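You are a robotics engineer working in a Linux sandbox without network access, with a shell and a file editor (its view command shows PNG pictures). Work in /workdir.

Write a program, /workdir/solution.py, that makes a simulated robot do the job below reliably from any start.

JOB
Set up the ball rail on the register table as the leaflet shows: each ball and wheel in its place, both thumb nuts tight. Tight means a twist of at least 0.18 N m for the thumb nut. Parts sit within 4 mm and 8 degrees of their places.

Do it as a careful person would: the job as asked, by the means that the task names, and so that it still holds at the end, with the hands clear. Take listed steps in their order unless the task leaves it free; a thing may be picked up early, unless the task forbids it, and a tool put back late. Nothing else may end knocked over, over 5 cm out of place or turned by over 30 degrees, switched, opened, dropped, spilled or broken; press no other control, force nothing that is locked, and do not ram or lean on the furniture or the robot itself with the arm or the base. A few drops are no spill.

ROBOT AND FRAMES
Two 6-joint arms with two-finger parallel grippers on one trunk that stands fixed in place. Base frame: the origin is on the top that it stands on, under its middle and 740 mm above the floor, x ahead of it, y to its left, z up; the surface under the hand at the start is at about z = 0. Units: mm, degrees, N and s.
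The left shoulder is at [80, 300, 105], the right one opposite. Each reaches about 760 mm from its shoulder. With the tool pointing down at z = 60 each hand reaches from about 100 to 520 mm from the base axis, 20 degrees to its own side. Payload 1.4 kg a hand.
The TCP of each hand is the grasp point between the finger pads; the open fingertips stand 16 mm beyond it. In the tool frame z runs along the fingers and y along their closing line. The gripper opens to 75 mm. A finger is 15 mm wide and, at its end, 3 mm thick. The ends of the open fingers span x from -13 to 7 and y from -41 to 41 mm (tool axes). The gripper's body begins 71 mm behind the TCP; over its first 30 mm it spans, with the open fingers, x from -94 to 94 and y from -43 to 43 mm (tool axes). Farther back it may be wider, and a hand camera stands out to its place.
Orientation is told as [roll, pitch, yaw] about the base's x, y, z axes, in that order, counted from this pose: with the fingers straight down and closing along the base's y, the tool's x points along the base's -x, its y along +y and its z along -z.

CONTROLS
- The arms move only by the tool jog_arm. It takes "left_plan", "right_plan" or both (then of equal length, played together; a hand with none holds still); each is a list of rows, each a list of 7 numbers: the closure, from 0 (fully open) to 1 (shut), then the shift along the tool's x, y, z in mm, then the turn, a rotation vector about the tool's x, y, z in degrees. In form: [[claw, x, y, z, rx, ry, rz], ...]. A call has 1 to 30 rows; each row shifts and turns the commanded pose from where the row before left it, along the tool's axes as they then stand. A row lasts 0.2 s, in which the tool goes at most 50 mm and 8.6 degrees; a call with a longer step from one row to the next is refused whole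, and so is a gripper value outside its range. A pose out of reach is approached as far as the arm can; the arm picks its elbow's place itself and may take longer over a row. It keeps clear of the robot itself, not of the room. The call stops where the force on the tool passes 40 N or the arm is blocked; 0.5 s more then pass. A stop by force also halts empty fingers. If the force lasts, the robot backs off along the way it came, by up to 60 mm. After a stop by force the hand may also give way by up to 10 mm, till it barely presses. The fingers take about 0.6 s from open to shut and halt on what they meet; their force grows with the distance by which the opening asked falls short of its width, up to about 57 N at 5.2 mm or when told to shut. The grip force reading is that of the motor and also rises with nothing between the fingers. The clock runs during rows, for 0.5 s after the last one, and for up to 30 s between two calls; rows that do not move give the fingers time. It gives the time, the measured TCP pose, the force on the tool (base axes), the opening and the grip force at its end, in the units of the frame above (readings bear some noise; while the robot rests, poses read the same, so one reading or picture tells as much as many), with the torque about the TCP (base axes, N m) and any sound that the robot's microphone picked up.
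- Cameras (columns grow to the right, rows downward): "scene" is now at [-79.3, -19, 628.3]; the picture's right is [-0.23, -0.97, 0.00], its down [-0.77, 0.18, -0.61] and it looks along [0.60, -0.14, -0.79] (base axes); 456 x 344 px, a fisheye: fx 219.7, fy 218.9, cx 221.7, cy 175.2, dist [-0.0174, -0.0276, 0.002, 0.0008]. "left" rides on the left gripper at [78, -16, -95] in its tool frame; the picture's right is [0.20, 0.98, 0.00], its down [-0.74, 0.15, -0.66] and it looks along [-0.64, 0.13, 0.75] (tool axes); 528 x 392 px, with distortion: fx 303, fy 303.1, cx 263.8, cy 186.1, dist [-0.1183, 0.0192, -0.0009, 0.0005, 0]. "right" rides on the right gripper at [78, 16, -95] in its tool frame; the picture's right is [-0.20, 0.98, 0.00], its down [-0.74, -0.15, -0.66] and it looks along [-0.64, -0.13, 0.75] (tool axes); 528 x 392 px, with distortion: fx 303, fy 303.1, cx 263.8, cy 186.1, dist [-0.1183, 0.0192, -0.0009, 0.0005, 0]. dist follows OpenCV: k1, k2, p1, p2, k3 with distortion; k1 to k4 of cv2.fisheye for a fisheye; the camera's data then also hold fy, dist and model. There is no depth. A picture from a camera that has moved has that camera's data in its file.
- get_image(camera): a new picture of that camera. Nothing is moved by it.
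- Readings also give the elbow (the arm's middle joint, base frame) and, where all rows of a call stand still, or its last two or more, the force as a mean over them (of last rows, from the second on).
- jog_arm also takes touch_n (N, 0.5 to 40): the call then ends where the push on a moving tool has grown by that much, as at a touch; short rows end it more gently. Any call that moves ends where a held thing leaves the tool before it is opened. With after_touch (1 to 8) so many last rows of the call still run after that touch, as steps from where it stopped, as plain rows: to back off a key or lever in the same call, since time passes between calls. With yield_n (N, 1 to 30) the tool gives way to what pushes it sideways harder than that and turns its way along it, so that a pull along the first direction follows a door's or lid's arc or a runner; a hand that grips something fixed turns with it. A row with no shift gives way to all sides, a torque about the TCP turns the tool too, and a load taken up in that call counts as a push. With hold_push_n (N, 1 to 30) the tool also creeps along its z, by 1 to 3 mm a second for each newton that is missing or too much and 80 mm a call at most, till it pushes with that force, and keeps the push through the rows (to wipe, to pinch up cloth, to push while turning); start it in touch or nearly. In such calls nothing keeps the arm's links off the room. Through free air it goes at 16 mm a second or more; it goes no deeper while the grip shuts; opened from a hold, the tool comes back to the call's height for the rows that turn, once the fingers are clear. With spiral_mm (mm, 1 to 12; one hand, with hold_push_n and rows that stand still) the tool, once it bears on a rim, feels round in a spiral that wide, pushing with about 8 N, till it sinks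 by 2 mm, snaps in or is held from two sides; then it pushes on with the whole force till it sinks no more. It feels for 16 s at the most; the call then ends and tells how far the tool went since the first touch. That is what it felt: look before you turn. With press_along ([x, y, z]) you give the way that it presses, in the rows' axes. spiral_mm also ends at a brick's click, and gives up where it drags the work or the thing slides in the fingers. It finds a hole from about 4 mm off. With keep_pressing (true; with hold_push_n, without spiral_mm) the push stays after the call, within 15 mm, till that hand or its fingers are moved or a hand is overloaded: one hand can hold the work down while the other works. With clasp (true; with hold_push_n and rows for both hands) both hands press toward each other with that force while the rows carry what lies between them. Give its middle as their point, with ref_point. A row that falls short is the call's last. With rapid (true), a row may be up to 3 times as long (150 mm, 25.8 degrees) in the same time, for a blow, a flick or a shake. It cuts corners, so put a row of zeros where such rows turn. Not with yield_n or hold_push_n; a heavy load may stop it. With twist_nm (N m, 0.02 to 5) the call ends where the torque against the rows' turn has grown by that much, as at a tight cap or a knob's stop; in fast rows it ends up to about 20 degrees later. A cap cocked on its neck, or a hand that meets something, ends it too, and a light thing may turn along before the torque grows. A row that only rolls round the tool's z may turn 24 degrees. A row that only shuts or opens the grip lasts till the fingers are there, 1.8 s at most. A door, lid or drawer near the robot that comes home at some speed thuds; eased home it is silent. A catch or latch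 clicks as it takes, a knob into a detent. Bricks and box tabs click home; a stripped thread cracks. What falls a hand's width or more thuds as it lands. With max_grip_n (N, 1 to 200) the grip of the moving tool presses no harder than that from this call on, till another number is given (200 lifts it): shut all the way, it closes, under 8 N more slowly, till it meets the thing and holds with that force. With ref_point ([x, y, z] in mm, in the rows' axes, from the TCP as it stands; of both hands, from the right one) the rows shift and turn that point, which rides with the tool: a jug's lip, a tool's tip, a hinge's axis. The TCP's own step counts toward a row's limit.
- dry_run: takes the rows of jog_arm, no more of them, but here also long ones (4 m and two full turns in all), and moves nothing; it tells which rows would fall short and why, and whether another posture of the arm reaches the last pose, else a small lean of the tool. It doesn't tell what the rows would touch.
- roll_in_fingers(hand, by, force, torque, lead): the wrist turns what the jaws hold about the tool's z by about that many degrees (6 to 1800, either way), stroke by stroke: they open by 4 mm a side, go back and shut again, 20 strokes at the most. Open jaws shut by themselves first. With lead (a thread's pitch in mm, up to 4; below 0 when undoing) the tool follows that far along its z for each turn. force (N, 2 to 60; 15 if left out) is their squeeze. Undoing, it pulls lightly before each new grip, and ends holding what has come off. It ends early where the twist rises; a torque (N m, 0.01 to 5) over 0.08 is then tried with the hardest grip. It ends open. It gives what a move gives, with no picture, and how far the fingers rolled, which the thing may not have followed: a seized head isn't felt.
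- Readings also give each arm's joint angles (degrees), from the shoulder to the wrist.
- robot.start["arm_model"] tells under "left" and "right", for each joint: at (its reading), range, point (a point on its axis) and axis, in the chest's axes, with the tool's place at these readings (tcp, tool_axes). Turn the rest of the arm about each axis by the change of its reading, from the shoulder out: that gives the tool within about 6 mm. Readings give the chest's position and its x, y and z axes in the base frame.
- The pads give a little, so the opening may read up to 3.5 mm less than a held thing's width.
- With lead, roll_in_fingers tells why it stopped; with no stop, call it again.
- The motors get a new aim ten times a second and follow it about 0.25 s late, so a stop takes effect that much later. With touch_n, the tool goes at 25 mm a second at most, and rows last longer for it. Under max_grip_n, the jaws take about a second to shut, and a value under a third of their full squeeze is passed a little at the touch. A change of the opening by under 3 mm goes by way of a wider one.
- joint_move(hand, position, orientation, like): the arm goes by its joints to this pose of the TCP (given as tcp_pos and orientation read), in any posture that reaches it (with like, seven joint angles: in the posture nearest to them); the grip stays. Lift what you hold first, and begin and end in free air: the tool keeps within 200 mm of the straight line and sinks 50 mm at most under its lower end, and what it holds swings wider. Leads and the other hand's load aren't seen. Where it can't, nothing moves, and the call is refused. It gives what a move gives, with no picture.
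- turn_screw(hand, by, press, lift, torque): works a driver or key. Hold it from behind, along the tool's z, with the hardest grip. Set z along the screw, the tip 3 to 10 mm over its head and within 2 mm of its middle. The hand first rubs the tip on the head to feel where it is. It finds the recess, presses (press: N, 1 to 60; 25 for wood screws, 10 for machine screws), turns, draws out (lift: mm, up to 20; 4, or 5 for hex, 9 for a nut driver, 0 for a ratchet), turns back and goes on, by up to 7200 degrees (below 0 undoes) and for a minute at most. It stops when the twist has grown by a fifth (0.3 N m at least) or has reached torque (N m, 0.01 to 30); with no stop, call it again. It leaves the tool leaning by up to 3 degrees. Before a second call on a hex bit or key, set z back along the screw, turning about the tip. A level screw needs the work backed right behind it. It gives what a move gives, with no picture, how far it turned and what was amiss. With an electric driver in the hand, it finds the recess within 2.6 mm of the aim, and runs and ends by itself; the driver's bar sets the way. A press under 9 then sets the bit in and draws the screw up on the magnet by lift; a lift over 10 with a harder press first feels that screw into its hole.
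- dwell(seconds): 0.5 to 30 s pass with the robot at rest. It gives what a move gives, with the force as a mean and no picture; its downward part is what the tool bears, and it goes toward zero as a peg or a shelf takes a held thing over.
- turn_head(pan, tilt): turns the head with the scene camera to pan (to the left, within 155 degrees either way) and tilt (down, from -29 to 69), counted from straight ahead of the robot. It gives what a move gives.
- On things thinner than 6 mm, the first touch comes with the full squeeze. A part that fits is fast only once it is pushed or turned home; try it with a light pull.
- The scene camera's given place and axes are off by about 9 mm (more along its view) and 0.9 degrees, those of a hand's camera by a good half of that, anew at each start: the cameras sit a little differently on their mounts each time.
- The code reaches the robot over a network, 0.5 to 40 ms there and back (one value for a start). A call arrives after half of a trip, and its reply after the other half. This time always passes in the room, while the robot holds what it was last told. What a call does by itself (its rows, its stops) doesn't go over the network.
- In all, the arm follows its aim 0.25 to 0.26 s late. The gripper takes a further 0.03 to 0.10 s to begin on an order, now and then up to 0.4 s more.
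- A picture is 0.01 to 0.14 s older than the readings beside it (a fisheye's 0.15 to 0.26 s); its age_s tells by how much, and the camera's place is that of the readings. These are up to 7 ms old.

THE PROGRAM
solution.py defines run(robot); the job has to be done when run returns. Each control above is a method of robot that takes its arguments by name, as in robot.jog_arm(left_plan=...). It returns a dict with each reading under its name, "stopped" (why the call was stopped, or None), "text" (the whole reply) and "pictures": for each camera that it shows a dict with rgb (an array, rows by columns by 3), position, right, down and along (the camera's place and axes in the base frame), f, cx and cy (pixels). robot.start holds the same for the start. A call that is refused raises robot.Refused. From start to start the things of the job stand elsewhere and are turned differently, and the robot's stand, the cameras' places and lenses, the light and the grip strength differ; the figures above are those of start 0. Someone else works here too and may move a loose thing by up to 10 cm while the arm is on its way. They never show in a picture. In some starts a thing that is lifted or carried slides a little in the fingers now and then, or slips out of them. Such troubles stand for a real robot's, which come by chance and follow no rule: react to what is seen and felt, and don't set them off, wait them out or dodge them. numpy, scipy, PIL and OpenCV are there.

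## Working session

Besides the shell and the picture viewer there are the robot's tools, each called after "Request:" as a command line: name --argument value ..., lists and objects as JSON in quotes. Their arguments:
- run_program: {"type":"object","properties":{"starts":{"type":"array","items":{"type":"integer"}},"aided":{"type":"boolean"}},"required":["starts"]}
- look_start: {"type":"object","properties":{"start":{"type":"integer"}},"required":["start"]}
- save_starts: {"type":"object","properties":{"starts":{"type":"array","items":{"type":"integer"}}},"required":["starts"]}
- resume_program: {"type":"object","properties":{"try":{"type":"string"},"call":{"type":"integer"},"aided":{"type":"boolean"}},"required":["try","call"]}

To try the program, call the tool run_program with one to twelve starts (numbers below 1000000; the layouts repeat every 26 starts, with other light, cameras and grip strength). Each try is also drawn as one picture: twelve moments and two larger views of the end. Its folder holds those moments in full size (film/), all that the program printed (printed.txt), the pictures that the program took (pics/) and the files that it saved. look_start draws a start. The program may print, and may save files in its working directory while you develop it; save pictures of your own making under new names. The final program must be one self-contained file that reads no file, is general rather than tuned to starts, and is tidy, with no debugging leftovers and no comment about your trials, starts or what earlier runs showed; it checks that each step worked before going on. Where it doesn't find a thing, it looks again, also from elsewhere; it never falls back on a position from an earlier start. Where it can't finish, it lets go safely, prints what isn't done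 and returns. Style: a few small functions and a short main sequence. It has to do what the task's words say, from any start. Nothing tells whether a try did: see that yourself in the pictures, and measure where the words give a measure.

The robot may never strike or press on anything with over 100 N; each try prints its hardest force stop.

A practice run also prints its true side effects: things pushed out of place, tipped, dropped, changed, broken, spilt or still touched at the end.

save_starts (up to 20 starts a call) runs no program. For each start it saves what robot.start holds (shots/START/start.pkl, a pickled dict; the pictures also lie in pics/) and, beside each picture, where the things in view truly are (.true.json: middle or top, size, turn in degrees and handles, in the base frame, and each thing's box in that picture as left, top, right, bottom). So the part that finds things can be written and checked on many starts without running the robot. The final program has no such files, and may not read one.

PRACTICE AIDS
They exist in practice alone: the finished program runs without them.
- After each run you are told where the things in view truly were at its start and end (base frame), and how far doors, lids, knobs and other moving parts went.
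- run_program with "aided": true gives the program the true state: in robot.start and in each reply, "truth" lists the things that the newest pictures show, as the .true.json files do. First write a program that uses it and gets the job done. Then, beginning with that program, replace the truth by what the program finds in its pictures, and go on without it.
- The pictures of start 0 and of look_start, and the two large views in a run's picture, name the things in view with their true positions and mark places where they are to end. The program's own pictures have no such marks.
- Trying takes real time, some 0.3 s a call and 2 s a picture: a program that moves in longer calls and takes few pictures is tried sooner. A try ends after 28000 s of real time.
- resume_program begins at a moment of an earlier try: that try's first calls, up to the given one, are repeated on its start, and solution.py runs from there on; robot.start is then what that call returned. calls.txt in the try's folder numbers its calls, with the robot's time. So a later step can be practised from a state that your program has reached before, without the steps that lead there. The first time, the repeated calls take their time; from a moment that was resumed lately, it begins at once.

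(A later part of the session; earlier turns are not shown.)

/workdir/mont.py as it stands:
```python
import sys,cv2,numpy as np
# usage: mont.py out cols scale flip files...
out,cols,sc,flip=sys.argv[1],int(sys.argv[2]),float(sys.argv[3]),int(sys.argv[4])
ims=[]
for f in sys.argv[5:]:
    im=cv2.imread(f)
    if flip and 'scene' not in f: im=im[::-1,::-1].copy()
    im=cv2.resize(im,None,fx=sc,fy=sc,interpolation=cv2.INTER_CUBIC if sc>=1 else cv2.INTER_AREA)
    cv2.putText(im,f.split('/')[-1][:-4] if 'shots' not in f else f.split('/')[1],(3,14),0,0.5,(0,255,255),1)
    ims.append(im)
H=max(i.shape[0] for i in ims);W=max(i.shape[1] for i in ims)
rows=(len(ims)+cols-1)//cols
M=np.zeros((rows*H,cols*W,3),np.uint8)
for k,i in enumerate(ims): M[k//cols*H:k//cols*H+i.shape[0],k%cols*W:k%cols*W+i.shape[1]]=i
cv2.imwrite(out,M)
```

View /workdir/v/balls102.png

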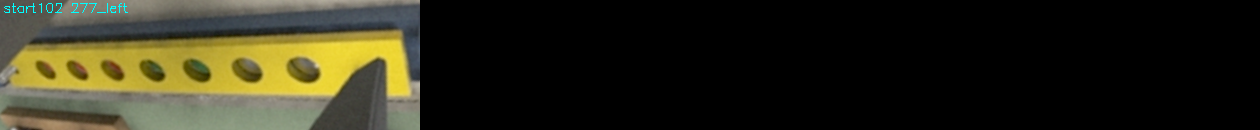

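Request:
run_program --starts '[113,114,115,116,117,118,119,120,121,122,123,124]'

```text
start 113: the program ran to its end; ended at 748 s after 470 calls; force stops 0; side effects: none; picture: runs/047_start113/film.png
truly, at the start (base frame, mm): ball rail middle [354.0, -374.0, 13.0], turned -10.0 degrees; keeper bar middle [285.0, 240.0, 15.0], turned 0.0 degrees; steel ball middle [147.0, 125.0, 16.0], turned -90.0 degrees; glass ball middle [147.0, 167.0, 16.0], turned -90.0 degrees; plastic ball middle [147.0, -144.0, 16.0], turned -90.0 degrees; plastic ball middle [147.0, 83.0, 16.0], turned -90.0 degrees; rubber wheel middle [353.0, -241.0, 22.0], turned -90.0 degrees; brush wheel middle [353.0, -161.0, 22.0], turned -90.0 degrees; thumb nut middle [384.0, 180.0, 13.0], turned -144.0 degrees; thumb nut middle [352.0, 98.0, 13.0], turned -160.0 degrees; orange ink can middle [595.0, 285.0, 46.0], turned -80.0 degrees; colour strip middle [220.0, 375.0, 14.0], turned 0.0 degrees; post nut middle [345.0, 485.0, 12.0], turned -180.0 degrees; green ink can middle [585.0, 420.0, 46.0], turned -87.0 degrees; leaflet middle [515.0, -75.0, 133.0], turned -91.0 degrees; colour strip middle [220.0, 525.0, 14.0], turned 0.0 degrees
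truly, at the end (base frame, mm): ball rail middle [255.0, -40.0, 28.0], turned 90.0 degrees; keeper bar middle [255.0, -41.0, 35.0], turned -90.0 degrees; steel ball middle [254.0, 15.0, 23.0], turned -35.0 degrees; steel ball middle [255.0, 44.0, 23.0], turned -122.0 degrees; glass ball middle [255.0, -13.0, 23.0], turned -144.0 degrees; glass ball middle [255.0, -40.0, 23.0], turned 11.0 degrees; plastic ball middle [256.0, -69.0, 23.0], turned -115.0 degrees; rubber wheel middle [255.0, 125.0, 34.0], turned -90.0 degrees; brush wheel middle [255.0, -206.0, 34.0], turned -90.0 degrees; thumb nut middle [255.0, 75.0, 51.0], turned 108.0 degrees; thumb nut middle [255.0, -155.0, 51.0], turned 87.0 degrees; colour strip middle [220.0, 375.0, 14.0], turned 0.0 degrees; colour strip middle [220.0, 450.0, 14.0], turned 0.0 degrees; colour strip middle [220.0, 525.0, 14.0], turned 0.0 degrees; green ink can middle [585.0, 420.0, 46.0], turned -87.0 degrees; orange ink can middle [595.0, 285.0, 46.0], turned -80.0 degrees
Trouble: the thumb nut has been moved
The ball rail is set up.

start 114: the program ran to its end; ended at 791 s after 487 calls; force stops 0; side effects: none; picture: runs/047_start114/film.png
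truly, at the start (base frame, mm): ball rail middle [387.0, -353.0, 13.0], turned 6.0 degrees; keeper bar middle [285.0, 240.0, 15.0], turned 0.0 degrees; steel ball middle [147.0, -186.0, 16.0], turned -90.0 degrees; steel ball middle [147.0, 125.0, 16.0], turned -90.0 degrees; glass ball middle [147.0, 167.0, 16.0], turned -90.0 degrees; plastic ball middle [147.0, -144.0, 16.0], turned -90.0 degrees; plastic ball middle [147.0, 83.0, 16.0], turned -90.0 degrees; rubber wheel middle [353.0, -241.0, 22.0], turned -90.0 degrees; brush wheel middle [353.0, -161.0, 22.0], turned -90.0 degrees; thumb nut middle [373.0, 173.0, 13.0], turned -144.0 degrees; thumb nut middle [353.0, 60.0, 13.0], turned -176.0 degrees; orange ink can middle [595.0, 285.0, 46.0], turned -80.0 degrees; colour strip middle [220.0, 375.0, 14.0], turned 0.0 degrees; post nut middle [345.0, 485.0, 12.0], turned -180.0 degrees; green ink can middle [585.0, 420.0, 46.0], turned -87.0 degrees; leaflet middle [514.0, -87.0, 133.0], turned -88.0 degrees
truly, at the end (base frame, mm): ball rail middle [255.0, -41.0, 28.0], turned 90.0 degrees; keeper bar middle [255.0, -40.0, 35.0], turned -90.0 degrees; steel ball middle [255.0, 15.0, 23.0], turned -33.0 degrees; steel ball middle [254.0, 44.0, 23.0], turned -120.0 degrees; glass ball middle [255.0, -13.0, 23.0], turned -146.0 degrees; glass ball middle [255.0, -41.0, 23.0], turned 12.0 degrees; plastic ball middle [255.0, -96.0, 23.0], turned -53.0 degrees; plastic ball middle [254.0, -69.0, 23.0], turned -114.0 degrees; rubber wheel middle [254.0, 124.0, 34.0], turned -90.0 degrees; brush wheel middle [254.0, -207.0, 34.0], turned -90.0 degrees; thumb nut middle [255.0, 75.0, 51.0], turned 104.0 degrees; thumb nut middle [255.0, -155.0, 51.0], turned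 109.0 degrees; colour strip middle [220.0, 375.0, 14.0], turned 0.0 degrees; colour strip middle [220.0, 450.0, 14.0], turned 0.0 degrees; colour strip middle [220.0, 525.0, 14.0], turned 0.0 degrees; green ink can middle [585.0, 420.0, 46.0], turned -87.0 degrees
The ball rail is set up.

start 115: the program ran to its end; ended at 806 s after 510 calls; force stops 0; side effects: none; picture: runs/047_start115/film.png
truly, at the start (base frame, mm): ball rail middle [501.0, -330.0, 13.0], turned -8.0 degrees; keeper bar middle [335.0, 240.0, 15.0], turned 0.0 degrees; steel ball middle [197.0, -186.0, 16.0], turned -90.0 degrees; steel ball middle [197.0, 125.0, 16.0], turned -90.0 degrees; glass ball middle [197.0, 167.0, 16.0], turned -90.0 degrees; glass ball middle [197.0, -270.0, 16.0], turned -90.0 degrees; plastic ball middle [197.0, -144.0, 16.0], turned -90.0 degrees; plastic ball middle [197.0, 83.0, 16.0], turned -90.0 degrees; plastic ball middle [197.0, -228.0, 16.0], turned -90.0 degrees; rubber wheel middle [403.0, -241.0, 22.0], turned -90.0 degrees; brush wheel middle [403.0, -161.0, 22.0], turned -90.0 degrees; thumb nut middle [443.0, 185.0, 13.0], turned 175.0 degrees; thumb nut middle [400.0, 80.0, 13.0], turned 173.0 degrees; colour strip middle [270.0, 375.0, 14.0], turned 0.0 degrees; post nut middle [395.0, 485.0, 12.0], turned -180.0 degrees; colour strip middle [270.0, 450.0, 14.0], turned 0.0 degrees
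truly, at the end (base frame, mm): ball rail middle [305.0, -40.0, 28.0], turned 90.0 degrees; keeper bar middle [306.0, -39.0, 35.0], turned -90.0 degrees; steel ball middle [305.0, 16.0, 23.0], turned -10.0 degrees; steel ball middle [305.0, 44.0, 23.0], turned -127.0 degrees; glass ball middle [304.0, -13.0, 23.0], turned -134.0 degrees; glass ball middle [305.0, -40.0, 23.0], turned 19.0 degrees; plastic ball middle [305.0, -95.0, 23.0], turned -50.0 degrees; plastic ball middle [305.0, -68.0, 23.0], turned -120.0 degrees; plastic ball middle [305.0, -123.0, 23.0], turned -12.0 degrees; rubber wheel middle [304.0, 126.0, 34.0], turned -90.0 degrees; brush wheel middle [305.0, -206.0, 34.0], turned -90.0 degrees; thumb nut middle [305.0, 75.0, 51.0], turned 117.0 degrees; thumb nut middle [305.0, -155.0, 51.0], turned 111.0 degrees; colour strip middle [270.0, 375.0, 14.0], turned 0.0 degrees; colour strip middle [270.0, 450.0, 14.0], turned 0.0 degrees; colour strip middle [270.0, 525.0, 14.0], turned 0.0 degrees
The ball rail is set up.

start 116: the program ran to its end; ended at 751 s after 476 calls; force stops 0; side effects: none; picture: runs/047_start116/film.png
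truly, at the start (base frame, mm): ball rail middle [387.0, -348.0, 13.0], turned 5.0 degrees; keeper bar middle [285.0, 240.0, 15.0], turned 0.0 degrees; rubber wheel middle [353.0, -241.0, 22.0], turned -90.0 degrees; brush wheel middle [353.0, -161.0, 22.0], turned -90.0 degrees; thumb nut middle [364.0, 143.0, 13.0], turned -172.0 degrees; thumb nut middle [375.0, 12.0, 13.0], turned 173.0 degrees; orange ink can middle [595.0, 285.0, 46.0], turned -80.0 degrees; colour strip middle [220.0, 375.0, 14.0], turned 0.0 degrees; post nut middle [345.0, 485.0, 12.0], turned -180.0 degrees; green ink can middle [585.0, 420.0, 46.0], turned -87.0 degrees; leaflet middle [515.0, -56.0, 133.0], turned -87.0 degrees; colour strip middle [220.0, 525.0, 14.0], turned 0.0 degrees; front cover middle [220.0, 600.0, 14.0], turned 0.0 degrees
truly, at the end (base frame, mm): ball rail middle [255.0, -40.0, 28.0], turned 90.0 degrees; keeper bar middle [255.0, -39.0, 35.0], turned -90.0 degrees; steel ball middle [256.0, 15.0, 23.0], turned -81.0 degrees; steel ball middle [255.0, 43.0, 23.0], turned -117.0 degrees; glass ball middle [256.0, -13.0, 23.0], turned -139.0 degrees; rubber wheel middle [253.0, 125.0, 34.0], turned -90.0 degrees; brush wheel middle [255.0, -206.0, 34.0], turned -90.0 degrees; thumb nut middle [255.0, 75.0, 51.0], turned -174.0 degrees; thumb nut middle [255.0, -155.0, 51.0], turned 172.0 degrees; colour strip middle [220.0, 375.0, 14.0], turned 0.0 degrees; colour strip middle [220.0, 450.0, 14.0], turned 0.0 degrees; green ink can middle [585.0, 420.0, 46.0], turned -87.0 degrees; orange ink can middle [595.0, 285.0, 46.0], turned -80.0 degrees; leaflet middle [515.0, -56.0, 133.0], turned -87.0 degrees
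The ball rail is set up.

start 117: the program ran to its end; ended at 799 s after 495 calls; force stops 0; side effects: none; picture: runs/047_start117/film.png
truly, at the start (base frame, mm): ball rail middle [291.0, -372.0, 13.0], turned 2.0 degrees; keeper bar middle [248.0, 288.0, 3.0], turned 1.0 degrees; glass ball middle [147.0, -270.0, 16.0], turned -90.0 degrees; plastic ball middle [147.0, -228.0, 16.0], turned -90.0 degrees; rubber wheel middle [353.0, -241.0, 22.0], turned -90.0 degrees; brush wheel middle [353.0, -161.0, 22.0], turned -90.0 degrees; thumb nut middle [371.0, 151.0, 13.0], turned 173.0 degrees; thumb nut middle [356.0, 86.0, 13.0], turned 172.0 degrees; orange ink can middle [595.0, 285.0, 46.0], turned -80.0 degrees; colour strip middle [220.0, 375.0, 14.0], turned 0.0 degrees; post nut middle [345.0, 485.0, 12.0], turned -180.0 degrees; green ink can middle [585.0, 420.0, 46.0], turned -87.0 degrees; colour strip middle [220.0, 450.0, 14.0], turned 0.0 degrees; leaflet middle [525.0, -77.0, 133.0], turned -93.0 degrees; colour strip middle [220.0, 525.0, 14.0], turned 0.0 degrees; front cover middle [220.0, 600.0, 14.0], turned 0.0 degrees
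truly, at the end (base frame, mm): ball rail middle [255.0, -39.0, 28.0], turned 90.0 degrees; keeper bar middle [255.0, -41.0, 35.0], turned -90.0 degrees; steel ball middle [255.0, 16.0, 23.0], turned -32.0 degrees; steel ball middle [254.0, 44.0, 23.0], turned -114.0 degrees; glass ball middle [254.0, -12.0, 23.0], turned -139.0 degrees; glass ball middle [255.0, -40.0, 23.0], turned 23.0 degrees; plastic ball middle [255.0, -68.0, 23.0], turned -112.0 degrees; rubber wheel middle [254.0, 125.0, 34.0], turned -90.0 degrees; brush wheel middle [255.0, -205.0, 34.0], turned -90.0 degrees; thumb nut middle [255.0, 75.0, 51.0], turned 163.0 degrees; thumb nut middle [255.0, -155.0, 51.0], turned 109.0 degrees; colour strip middle [220.0, 375.0, 14.0], turned 0.0 degrees; colour strip middle [220.0, 450.0, 14.0], turned 0.0 degrees; green ink can middle [585.0, 420.0, 46.0], turned -87.0 degrees; orange ink can middle [595.0, 285.0, 46.0], turned -80.0 degrees; leaflet middle [525.0, -77.0, 133.0], turned -93.0 degrees
Trouble: the thumb nut has been moved
The ball rail is set up.

start 118: the program ran to its end; ended at 817 s after 528 calls; force stops 0; side effects: none; picture: runs/047_start118/film.png
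truly, at the start (base frame, mm): ball rail middle [364.0, -351.0, 13.0], turned -5.0 degrees; keeper bar middle [376.0, 283.0, 3.0], turned -5.0 degrees; rubber wheel middle [403.0, -241.0, 22.0], turned -90.0 degrees; brush wheel middle [403.0, -161.0, 22.0], turned -90.0 degrees; thumb nut middle [432.0, 198.0, 13.0], turned 169.0 degrees; thumb nut middle [410.0, 3.0, 13.0], turned -177.0 degrees; colour strip middle [270.0, 375.0, 14.0], turned 0.0 degrees; post nut middle [395.0, 485.0, 12.0], turned -180.0 degrees; colour strip middle [270.0, 450.0, 14.0], turned 0.0 degrees; orange ink can middle [645.0, 285.0, 46.0], turned -80.0 degrees; post nut middle [395.0, 550.0, 12.0], turned -180.0 degrees; green ink can middle [635.0, 420.0, 46.0], turned -87.0 degrees; colour strip middle [270.0, 525.0, 14.0], turned 0.0 degrees; leaflet middle [570.0, -67.0, 133.0], turned -96.0 degrees; front cover middle [270.0, 600.0, 14.0], turned 0.0 degrees
truly, at the end (base frame, mm): ball rail middle [305.0, -40.0, 28.0], turned 90.0 degrees; keeper bar middle [305.0, -39.0, 35.0], turned -90.0 degrees; steel ball middle [306.0, 17.0, 23.0], turned -37.0 degrees; glass ball middle [305.0, -12.0, 23.0], turned -143.0 degrees; glass ball middle [304.0, -39.0, 23.0], turned 9.0 degrees; plastic ball middle [306.0, -95.0, 23.0], turned -58.0 degrees; plastic ball middle [304.0, -68.0, 23.0], turned -119.0 degrees; rubber wheel middle [304.0, 126.0, 34.0], turned -90.0 degrees; brush wheel middle [306.0, -205.0, 34.0], turned -90.0 degrees; thumb nut middle [305.0, 75.0, 51.0], turned 161.0 degrees; thumb nut middle [305.0, -155.0, 51.0], turned 80.0 degrees; colour strip middle [270.0, 375.0, 14.0], turned 0.0 degrees; colour strip middle [270.0, 450.0, 14.0], turned 0.0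 degrees; colour strip middle [270.0, 525.0, 14.0], turned 0.0 degrees; post nut middle [395.0, 550.0, 12.0], turned -180.0 degrees; green ink can middle [635.0, 420.0, 46.0], turned -87.0 degrees
Trouble: the rubber wheel is not in its place
The ball rail is set up.

start 119: the program ran to its end; ended at 773 s after 481 calls; force stops 0; side effects: none; picture: runs/047_start119/film.png
truly, at the start (base frame, mm): ball rail middle [314.0, -425.0, 13.0], turned 9.0 degrees; keeper bar middle [335.0, 190.0, 15.0], turned 0.0 degrees; steel ball middle [197.0, 75.0, 16.0], turned -90.0 degrees; glass ball middle [197.0, 117.0, 16.0], turned -90.0 degrees; plastic ball middle [197.0, 33.0, 16.0], turned -90.0 degrees; rubber wheel middle [403.0, -291.0, 22.0], turned -90.0 degrees; brush wheel middle [403.0, -211.0, 22.0], turned -90.0 degrees; thumb nut middle [449.0, 1.0, 13.0], turned 175.0 degrees; thumb nut middle [439.0, 58.0, 13.0], turned 152.0 degrees; colour strip middle [270.0, 325.0, 14.0], turned 0.0 degrees; post nut middle [395.0, 435.0, 12.0], turned -180.0 degrees; colour strip middle [270.0, 400.0, 14.0], turned 0.0 degrees; post nut middle [395.0, 500.0, 12.0], turned -180.0 degrees; colour strip middle [270.0, 475.0, 14.0], turned 0.0 degrees; leaflet middle [600.0, -136.0, 133.0], turned -89.0 degrees; green ink can middle [635.0, 370.0, 46.0], turned -87.0 degrees
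truly, at the end (base frame, mm): ball rail middle [305.0, -90.0, 28.0], turned 90.0 degrees; keeper bar middle [305.0, -89.0, 35.0], turned -90.0 degrees; steel ball middle [306.0, -34.0, 23.0], turned -7.0 degrees; steel ball middle [304.0, -6.0, 23.0], turned -104.0 degrees; glass ball middle [305.0, -62.0, 23.0], turned -124.0 degrees; glass ball middle [305.0, -90.0, 23.0], turned 25.0 degrees; plastic ball middle [306.0, -145.0, 23.0], turned -42.0 degrees; plastic ball middle [306.0, -117.0, 23.0], turned -115.0 degrees; plastic ball middle [306.0, -174.0, 23.0], turned 7.0 degrees; rubber wheel middle [304.0, 76.0, 34.0], turned -90.0 degrees; brush wheel middle [304.0, -255.0, 34.0], turned -90.0 degrees; thumb nut middle [305.0, -205.0, 51.0], turned 82.0 degrees; thumb nut middle [305.0, 25.0, 51.0], turned 171.0 degrees; colour strip middle [270.0, 400.0, 14.0], turned 0.0 degrees; colour strip middle [270.0, 325.0, 14.0], turned 0.0 degrees; post nut middle [395.0, 435.0, 12.0], turned -180.0 degrees
The ball rail is set up.

start 120: the program ran to its end; ended at 859 s after 552 calls; force stops 0; side effects: none; picture: runs/047_start120/film.png
truly, at the start (base frame, mm): ball rail middle [356.0, -357.0, 13.0], turned 9.0 degrees; keeper bar middle [285.0, 240.0, 15.0], turned 0.0 degrees; steel ball middle [147.0, -186.0, 16.0], turned -90.0 degrees; glass ball middle [147.0, -270.0, 16.0], turned -90.0 degrees; plastic ball middle [147.0, -228.0, 16.0], turned -90.0 degrees; rubber wheel middle [353.0, -241.0, 22.0], turned -90.0 degrees; brush wheel middle [353.0, -161.0, 22.0], turned -90.0 degrees; thumb nut middle [384.0, 151.0, 13.0], turned 158.0 degrees; thumb nut middle [341.0, 60.0, 13.0], turned 177.0 degrees; orange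 ink can middle [595.0, 285.0, 46.0], turned -80.0 degrees; colour strip middle [220.0, 375.0, 14.0], turned 0.0 degrees; post nut middle [345.0, 485.0, 12.0], turned -180.0 degrees; green ink can middle [585.0, 420.0, 46.0], turned -87.0 degrees; leaflet middle [543.0, -44.0, 133.0], turned -90.0 degrees; colour strip middle [220.0, 525.0, 14.0], turned 0.0 degrees; front cover middle [220.0, 600.0, 14.0], turned 0.0 degrees
truly, at the end (base frame, mm): ball rail middle [254.0, -41.0, 28.0], turned 90.0 degrees; keeper bar middle [255.0, -40.0, 35.0], turned -90.0 degrees; steel ball middle [254.0, 15.0, 23.0], turned -40.0 degrees; steel ball middle [255.0, 43.0, 23.0], turned -117.0 degrees; rubber wheel middle [254.0, 125.0, 34.0], turned -90.0 degrees; brush wheel middle [255.0, -206.0, 34.0], turned -90.0 degrees; thumb nut middle [255.0, 75.0, 51.0], turned 140.0 degrees; thumb nut middle [255.0, -155.0, 51.0], turned -170.0 degrees; colour strip middle [220.0, 375.0, 14.0], turned 0.0 degrees; colour strip middle [220.0, 450.0, 14.0], turned 0.0 degrees; green ink can middle [585.0, 420.0, 46.0], turned -87.0 degrees; orange ink can middle [595.0, 285.0, 46.0], turned -80.0 degrees; leaflet middle [543.0, -44.0, 133.0], turned -90.0 degrees
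The ball rail is set up.

start 121: the program ran to its end; ended at 758 s after 486 calls; force stops 0; side effects: none; picture: runs/047_start121/film.png
truly, at the start (base frame, mm): ball rail middle [399.0, -392.0, 13.0], turned 6.0 degrees; keeper bar middle [353.0, 234.0, 3.0], turned -3.0 degrees; steel ball middle [197.0, 75.0, 16.0], turned -90.0 degrees; glass ball middle [197.0, 117.0, 16.0], turned -90.0 degrees; plastic ball middle [197.0, 33.0, 16.0], turned -90.0 degrees; rubber wheel middle [403.0, -291.0, 22.0], turned -90.0 degrees; brush wheel middle [403.0, -211.0, 22.0], turned -90.0 degrees; thumb nut middle [399.0, 105.0, 13.0], turned -172.0 degrees; thumb nut middle [409.0, -3.0, 13.0], turned 163.0 degrees; colour strip middle [270.0, 325.0, 14.0], turned 0.0 degrees; post nut middle [395.0, 435.0, 12.0], turned -180.0 degrees; colour strip middle [270.0, 400.0, 14.0], turned 0.0 degrees; post nut middle [395.0, 500.0, 12.0], turned -180.0 degrees; colour strip middle [270.0, 475.0, 14.0], turned 0.0 degrees; green ink can middle [635.0, 370.0, 46.0], turned -87.0 degrees; orange ink can middle [645.0, 235.0, 46.0], turned -80.0 degrees
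truly, at the end (base frame, mm): ball rail middle [304.0, -90.0, 28.0], turned 90.0 degrees; keeper bar middle [305.0, -90.0, 35.0], turned -90.0 degrees; steel ball middle [305.0, -5.0, 23.0], turned -121.0 degrees; rubber wheel middle [305.0, 76.0, 34.0], turned -90.0 degrees; brush wheel middle [305.0, -255.0, 34.0], turned -90.0 degrees; thumb nut middle [305.0, 25.0, 51.0], turned 169.0 degrees; thumb nut middle [305.0, -205.0, 51.0], turned 36.0 degrees; colour strip middle [270.0, 400.0, 14.0], turned 0.0 degrees; colour strip middle [270.0, 325.0, 14.0], turned 0.0 degrees; colour strip middle [270.0, 475.0, 14.0], turned 0.0 degrees; post nut middle [395.0, 435.0, 12.0], turned -180.0 degrees; green ink can middle [635.0, 370.0, 46.0], turned -87.0 degrees; orange ink can middle [645.0, 235.0, 46.0], turned -80.0 degrees; leaflet middle [552.0, -70.0, 133.0], turned -94.0 degrees
The ball rail is set up.

start 122: the program ran to its end; ended at 800 s after 524 calls; force stops 0; side effects: none; picture: runs/047_start122/film.png
truly, at the start (base frame, mm): ball rail middle [356.0, -324.0, 13.0], turned 1.0 degrees; keeper bar middle [285.0, 240.0, 15.0], turned 0.0 degrees; steel ball middle [147.0, -186.0, 16.0], turned -90.0 degrees; steel ball middle [147.0, 125.0, 16.0], turned -90.0 degrees; glass ball middle [147.0, 167.0, 16.0], turned -90.0 degrees; glass ball middle [147.0, -270.0, 16.0], turned -90.0 degrees; plastic ball middle [147.0, -144.0, 16.0], turned -90.0 degrees; plastic ball middle [147.0, 83.0, 16.0], turned -90.0 degrees; plastic ball middle [147.0, -228.0, 16.0], turned -90.0 degrees; rubber wheel middle [353.0, -241.0, 22.0], turned -90.0 degrees; brush wheel middle [353.0, -161.0, 22.0], turned -90.0 degrees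; thumb nut middle [374.0, 158.0, 13.0], turned -158.0 degrees; thumb nut middle [368.0, 95.0, 13.0], turned 143.0 degrees; orange ink can middle [595.0, 285.0, 46.0], turned -80.0 degrees; post nut middle [345.0, 485.0, 12.0], turned -180.0 degrees; colour strip middle [220.0, 375.0, 14.0], turned 0.0 degrees
truly, at the end (base frame, mm): ball rail middle [254.0, -40.0, 28.0], turned 90.0 degrees; keeper bar middle [255.0, -41.0, 35.0], turned -90.0 degrees; steel ball middle [255.0, 16.0, 23.0], turned -36.0 degrees; steel ball middle [254.0, 44.0, 23.0], turned -108.0 degrees; glass ball middle [255.0, -12.0, 23.0], turned -137.0 degrees; glass ball middle [255.0, -40.0, 23.0], turned 14.0 degrees; plastic ball middle [253.0, -95.0, 23.0], turned -59.0 degrees; plastic ball middle [254.0, -67.0, 23.0], turned -110.0 degrees; rubber wheel middle [254.0, 125.0, 34.0], turned -90.0 degrees; brush wheel middle [255.0, -206.0, 34.0], turned -90.0 degrees; thumb nut middle [255.0, 75.0, 51.0], turned 127.0 degrees; thumb nut middle [255.0, -155.0, 51.0], turned 40.0 degrees; colour strip middle [220.0, 375.0, 14.0], turned 0.0 degrees; colour strip middle [220.0, 450.0, 14.0], turned 0.0 degrees; green ink can middle [585.0, 420.0, 46.0], turned -87.0 degrees; orange ink can middle [595.0, 285.0, 46.0], turned -80.0 degrees
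The ball rail is set up.

start 123: the program ran to its end; ended at 738 s after 458 calls; force stops 0; side effects: none; picture: runs/047_start123/film.png
truly, at the start (base frame, mm): ball rail middle [355.0, -355.0, 13.0], turned -16.0 degrees; keeper bar middle [292.0, 291.0, 3.0], turned -6.0 degrees; steel ball middle [147.0, -186.0, 16.0], turned -90.0 degrees; glass ball middle [147.0, 167.0, 16.0], turned -90.0 degrees; glass ball middle [147.0, -270.0, 16.0], turned -90.0 degrees; plastic ball middle [147.0, -144.0, 16.0], turned -90.0 degrees; plastic ball middle [147.0, -228.0, 16.0], turned -90.0 degrees; rubber wheel middle [353.0, -241.0, 22.0], turned -90.0 degrees; brush wheel middle [353.0, -161.0, 22.0], turned -90.0 degrees; thumb nut middle [371.0, 195.0, 13.0], turned -163.0 degrees; thumb nut middle [360.0, 9.0, 13.0], turned -173.0 degrees; orange ink can middle [595.0, 285.0, 46.0], turned -80.0 degrees; colour strip middle [220.0, 375.0, 14.0], turned 0.0 degrees; post nut middle [345.0, 485.0, 12.0], turned -180.0 degrees; green ink can middle [585.0, 420.0, 46.0], turned -87.0 degrees; leaflet middle [530.0, -39.0, 133.0], turned -85.0 degrees
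truly, at the end (base frame, mm): ball rail middle [254.0, -40.0, 28.0], turned 90.0 degrees; keeper bar middle [255.0, -41.0, 35.0], turned -90.0 degrees; steel ball middle [255.0, 17.0, 23.0], turned -36.0 degrees; steel ball middle [254.0, 45.0, 23.0], turned -116.0 degrees; rubber wheel middle [255.0, 125.0, 34.0], turned -90.0 degrees; brush wheel middle [255.0, -206.0, 34.0], turned -90.0 degrees; thumb nut middle [255.0, 75.0, 51.0], turned 80.0 degrees; thumb nut middle [255.0, -155.0, 51.0], turned 112.0 degrees; colour strip middle [220.0, 375.0, 14.0], turned 0.0 degrees; colour strip middle [220.0, 450.0, 14.0], turned 0.0 degrees; post nut middle [345.0, 550.0, 12.0], turned -180.0 degrees; green ink can middle [585.0, 420.0, 46.0], turned -87.0 degrees; orange ink can middle [595.0, 285.0, 46.0], turned -80.0 degrees; leaflet middle [530.0, -39.0, 133.0], turned -85.0 degrees
The ball rail is set up.

start 124: the program ran to its end; ended at 749 s after 483 calls; force stops 0; side effects: none; picture: runs/047_start124/film.png
truly, at the start (base frame, mm): ball rail middle [335.0, -383.0, 13.0], turned 12.0 degrees; keeper bar middle [285.0, 240.0, 15.0], turned 0.0 degrees; steel ball middle [147.0, -186.0, 16.0], turned -90.0 degrees; steel ball middle [147.0, 125.0, 16.0], turned -90.0 degrees; glass ball middle [147.0, 167.0, 16.0], turned -90.0 degrees; plastic ball middle [147.0, -144.0, 16.0], turned -90.0 degrees; plastic ball middle [147.0, 83.0, 16.0], turned -90.0 degrees; plastic ball middle [147.0, -228.0, 16.0], turned -90.0 degrees; rubber wheel middle [353.0, -241.0, 22.0], turned -90.0 degrees; brush wheel middle [353.0, -161.0, 22.0], turned -90.0 degrees; thumb nut middle [363.0, 172.0, 13.0], turned 178.0 degrees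; thumb nut middle [361.0, 76.0, 13.0], turned -163.0 degrees; orange ink can middle [595.0, 285.0, 46.0], turned -80.0 degrees; colour strip middle [220.0, 375.0, 14.0], turned 0.0 degrees; post nut middle [345.0, 485.0, 12.0], turned -180.0 degrees; green ink can middle [585.0, 420.0, 46.0], turned -87.0 degrees
truly, at the end (base frame, mm): ball rail middle [254.0, -39.0, 28.0], turned 90.0 degrees; keeper bar middle [254.0, -39.0, 35.0], turned -90.0 degrees; steel ball middle [255.0, 17.0, 23.0], turned -40.0 degrees; steel ball middle [255.0, 44.0, 23.0], turned -123.0 degrees; glass ball middle [253.0, -12.0, 23.0], turned -140.0 degrees; glass ball middle [255.0, -39.0, 23.0], turned 6.0 degrees; plastic ball middle [255.0, -95.0, 23.0], turned -63.0 degrees; plastic ball middle [255.0, -67.0, 23.0], turned -101.0 degrees; rubber wheel middle [254.0, 126.0, 34.0], turned -90.0 degrees; brush wheel middle [254.0, -205.0, 34.0], turned -90.0 degrees; thumb nut middle [255.0, 75.0, 51.0], turned 108.0 degrees; thumb nut middle [255.0, -155.0, 51.0], turned 114.0 degrees; colour strip middle [220.0, 375.0, 14.0], turned 0.0 degrees; colour strip middle [220.0, 450.0, 14.0], turned 0.0 degrees; post nut middle [345.0, 485.0, 12.0], turned -180.0 degrees; green ink can middle [585.0, 420.0, 46.0], turned -87.0 degrees
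The ball rail is set up.
```

```bash
cd /workdir && python3 balls_check.py 'runs/047*' v/balls047.png; fs=$(ls runs/047_start118/pics/*.png | sort -t/ -k4 -n | tail -18); echo $fs | sed 's#runs/047_start118/pics/##g'; python3 mont.py v/a.png 4 0.6 1 $(echo "$fs" | head -12); tail -n 75 runs/047_start118/calls.txt | grep -v jog_arm | tr '\n' ';'
```

```text
447_right.png 453_right.png 455_right.png 518_right.png 521_right.png 525_right.png 531_right.png 533_right.png 536_right.png 543_right.png 547_scene.png 549_left.png 552_right.png 556_right.png 563_right.png 565_right.png 570_right.png 577_right.png
467 744.5 s get_image;469 746.2 s get_image;470 746.5 s dry_run;473 750.9 s get_image;479 761.5 s get_image;481 763.1 s get_image;484 765.6 s get_image;491 774.0 s get_image;495 779.1 s get_image;497 781.1 s get_image;500 785.3 s get_image;501 785.6 s dry_run;504 789.7 s get_image;511 798.6 s get_image;513 800.2 s get_image;518 804.6 s get_image;525 813.1 s get_image;
```

View /workdir/v/a.png

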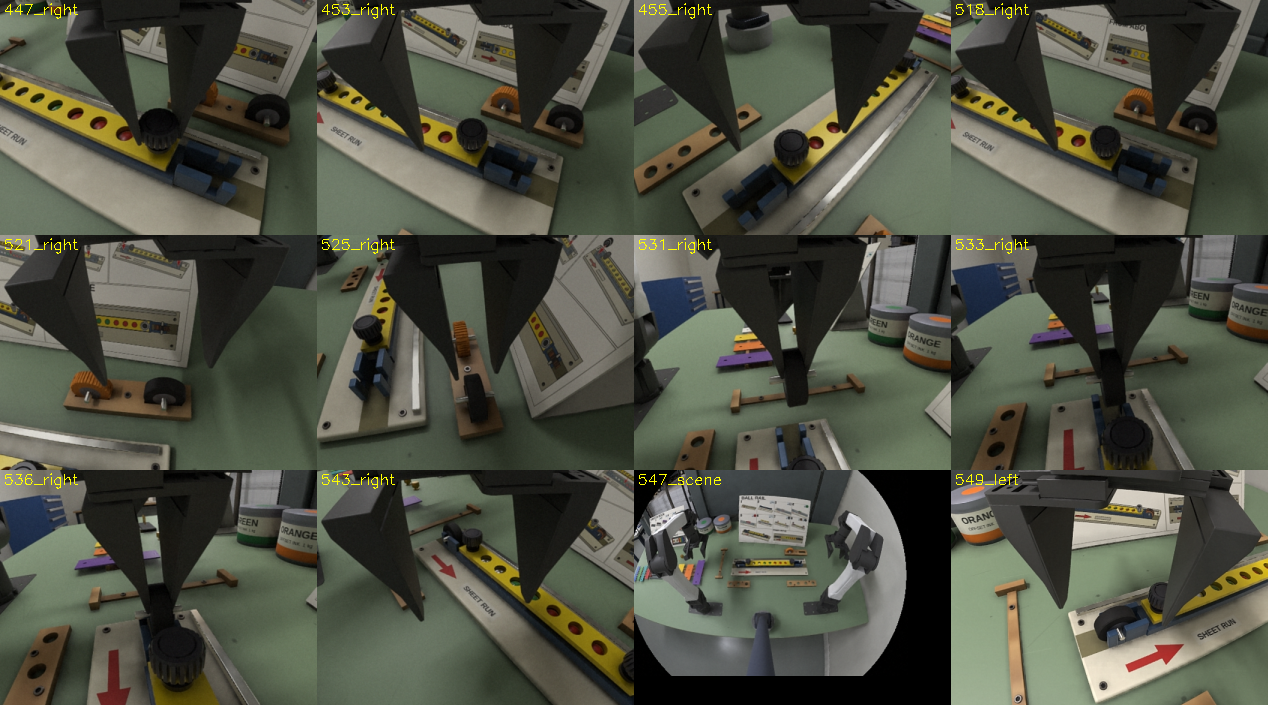

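View /workdir/v/balls047.png

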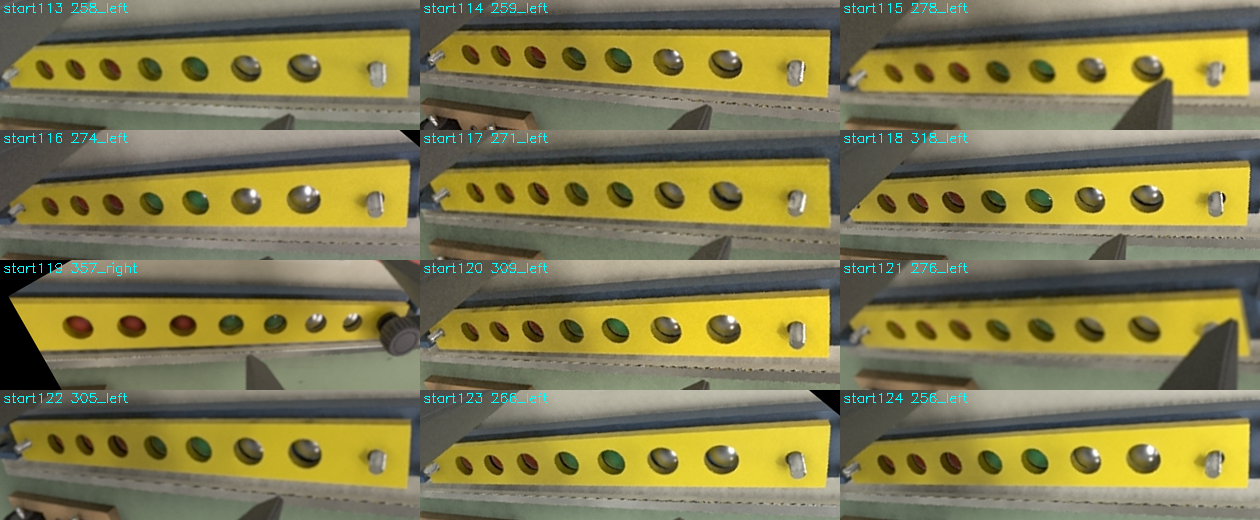

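```bash
cd /workdir && cmp solution.py runs/047_start124/solution.py && cmp solution.py runs/046_start101/solution.py && echo "solution.py is the tested file"; grep -n "^import\|^from\|pickle\|truth\|print(\|[^.a-z_]open(" solution.py | cut -c1-140; grep -h Trouble runs/04[67]*/printed.txt | sort | uniq -c; grep -l "is set up" runs/04[67]*/printed.txt | wc -l
```

```text
solution.py is the tested file
2:from collections import namedtuple
3:from dataclasses import dataclass
5:import cv2
6:import numpy as np
7:from scipy.linalg import block_diag
8:from scipy.spatial.transform import Rotation
790:    def open(self, width=75):
1421:            print("Trouble:", trouble)
1432:    print("Not done: " + "; ".join(step[0] for step in to_do) if to_do else "The ball rail is set up.")
      1 Trouble: the keeper bar has been moved
      1 Trouble: the rubber wheel is not in its place
      3 Trouble: the thumb nut has been moved
24
```

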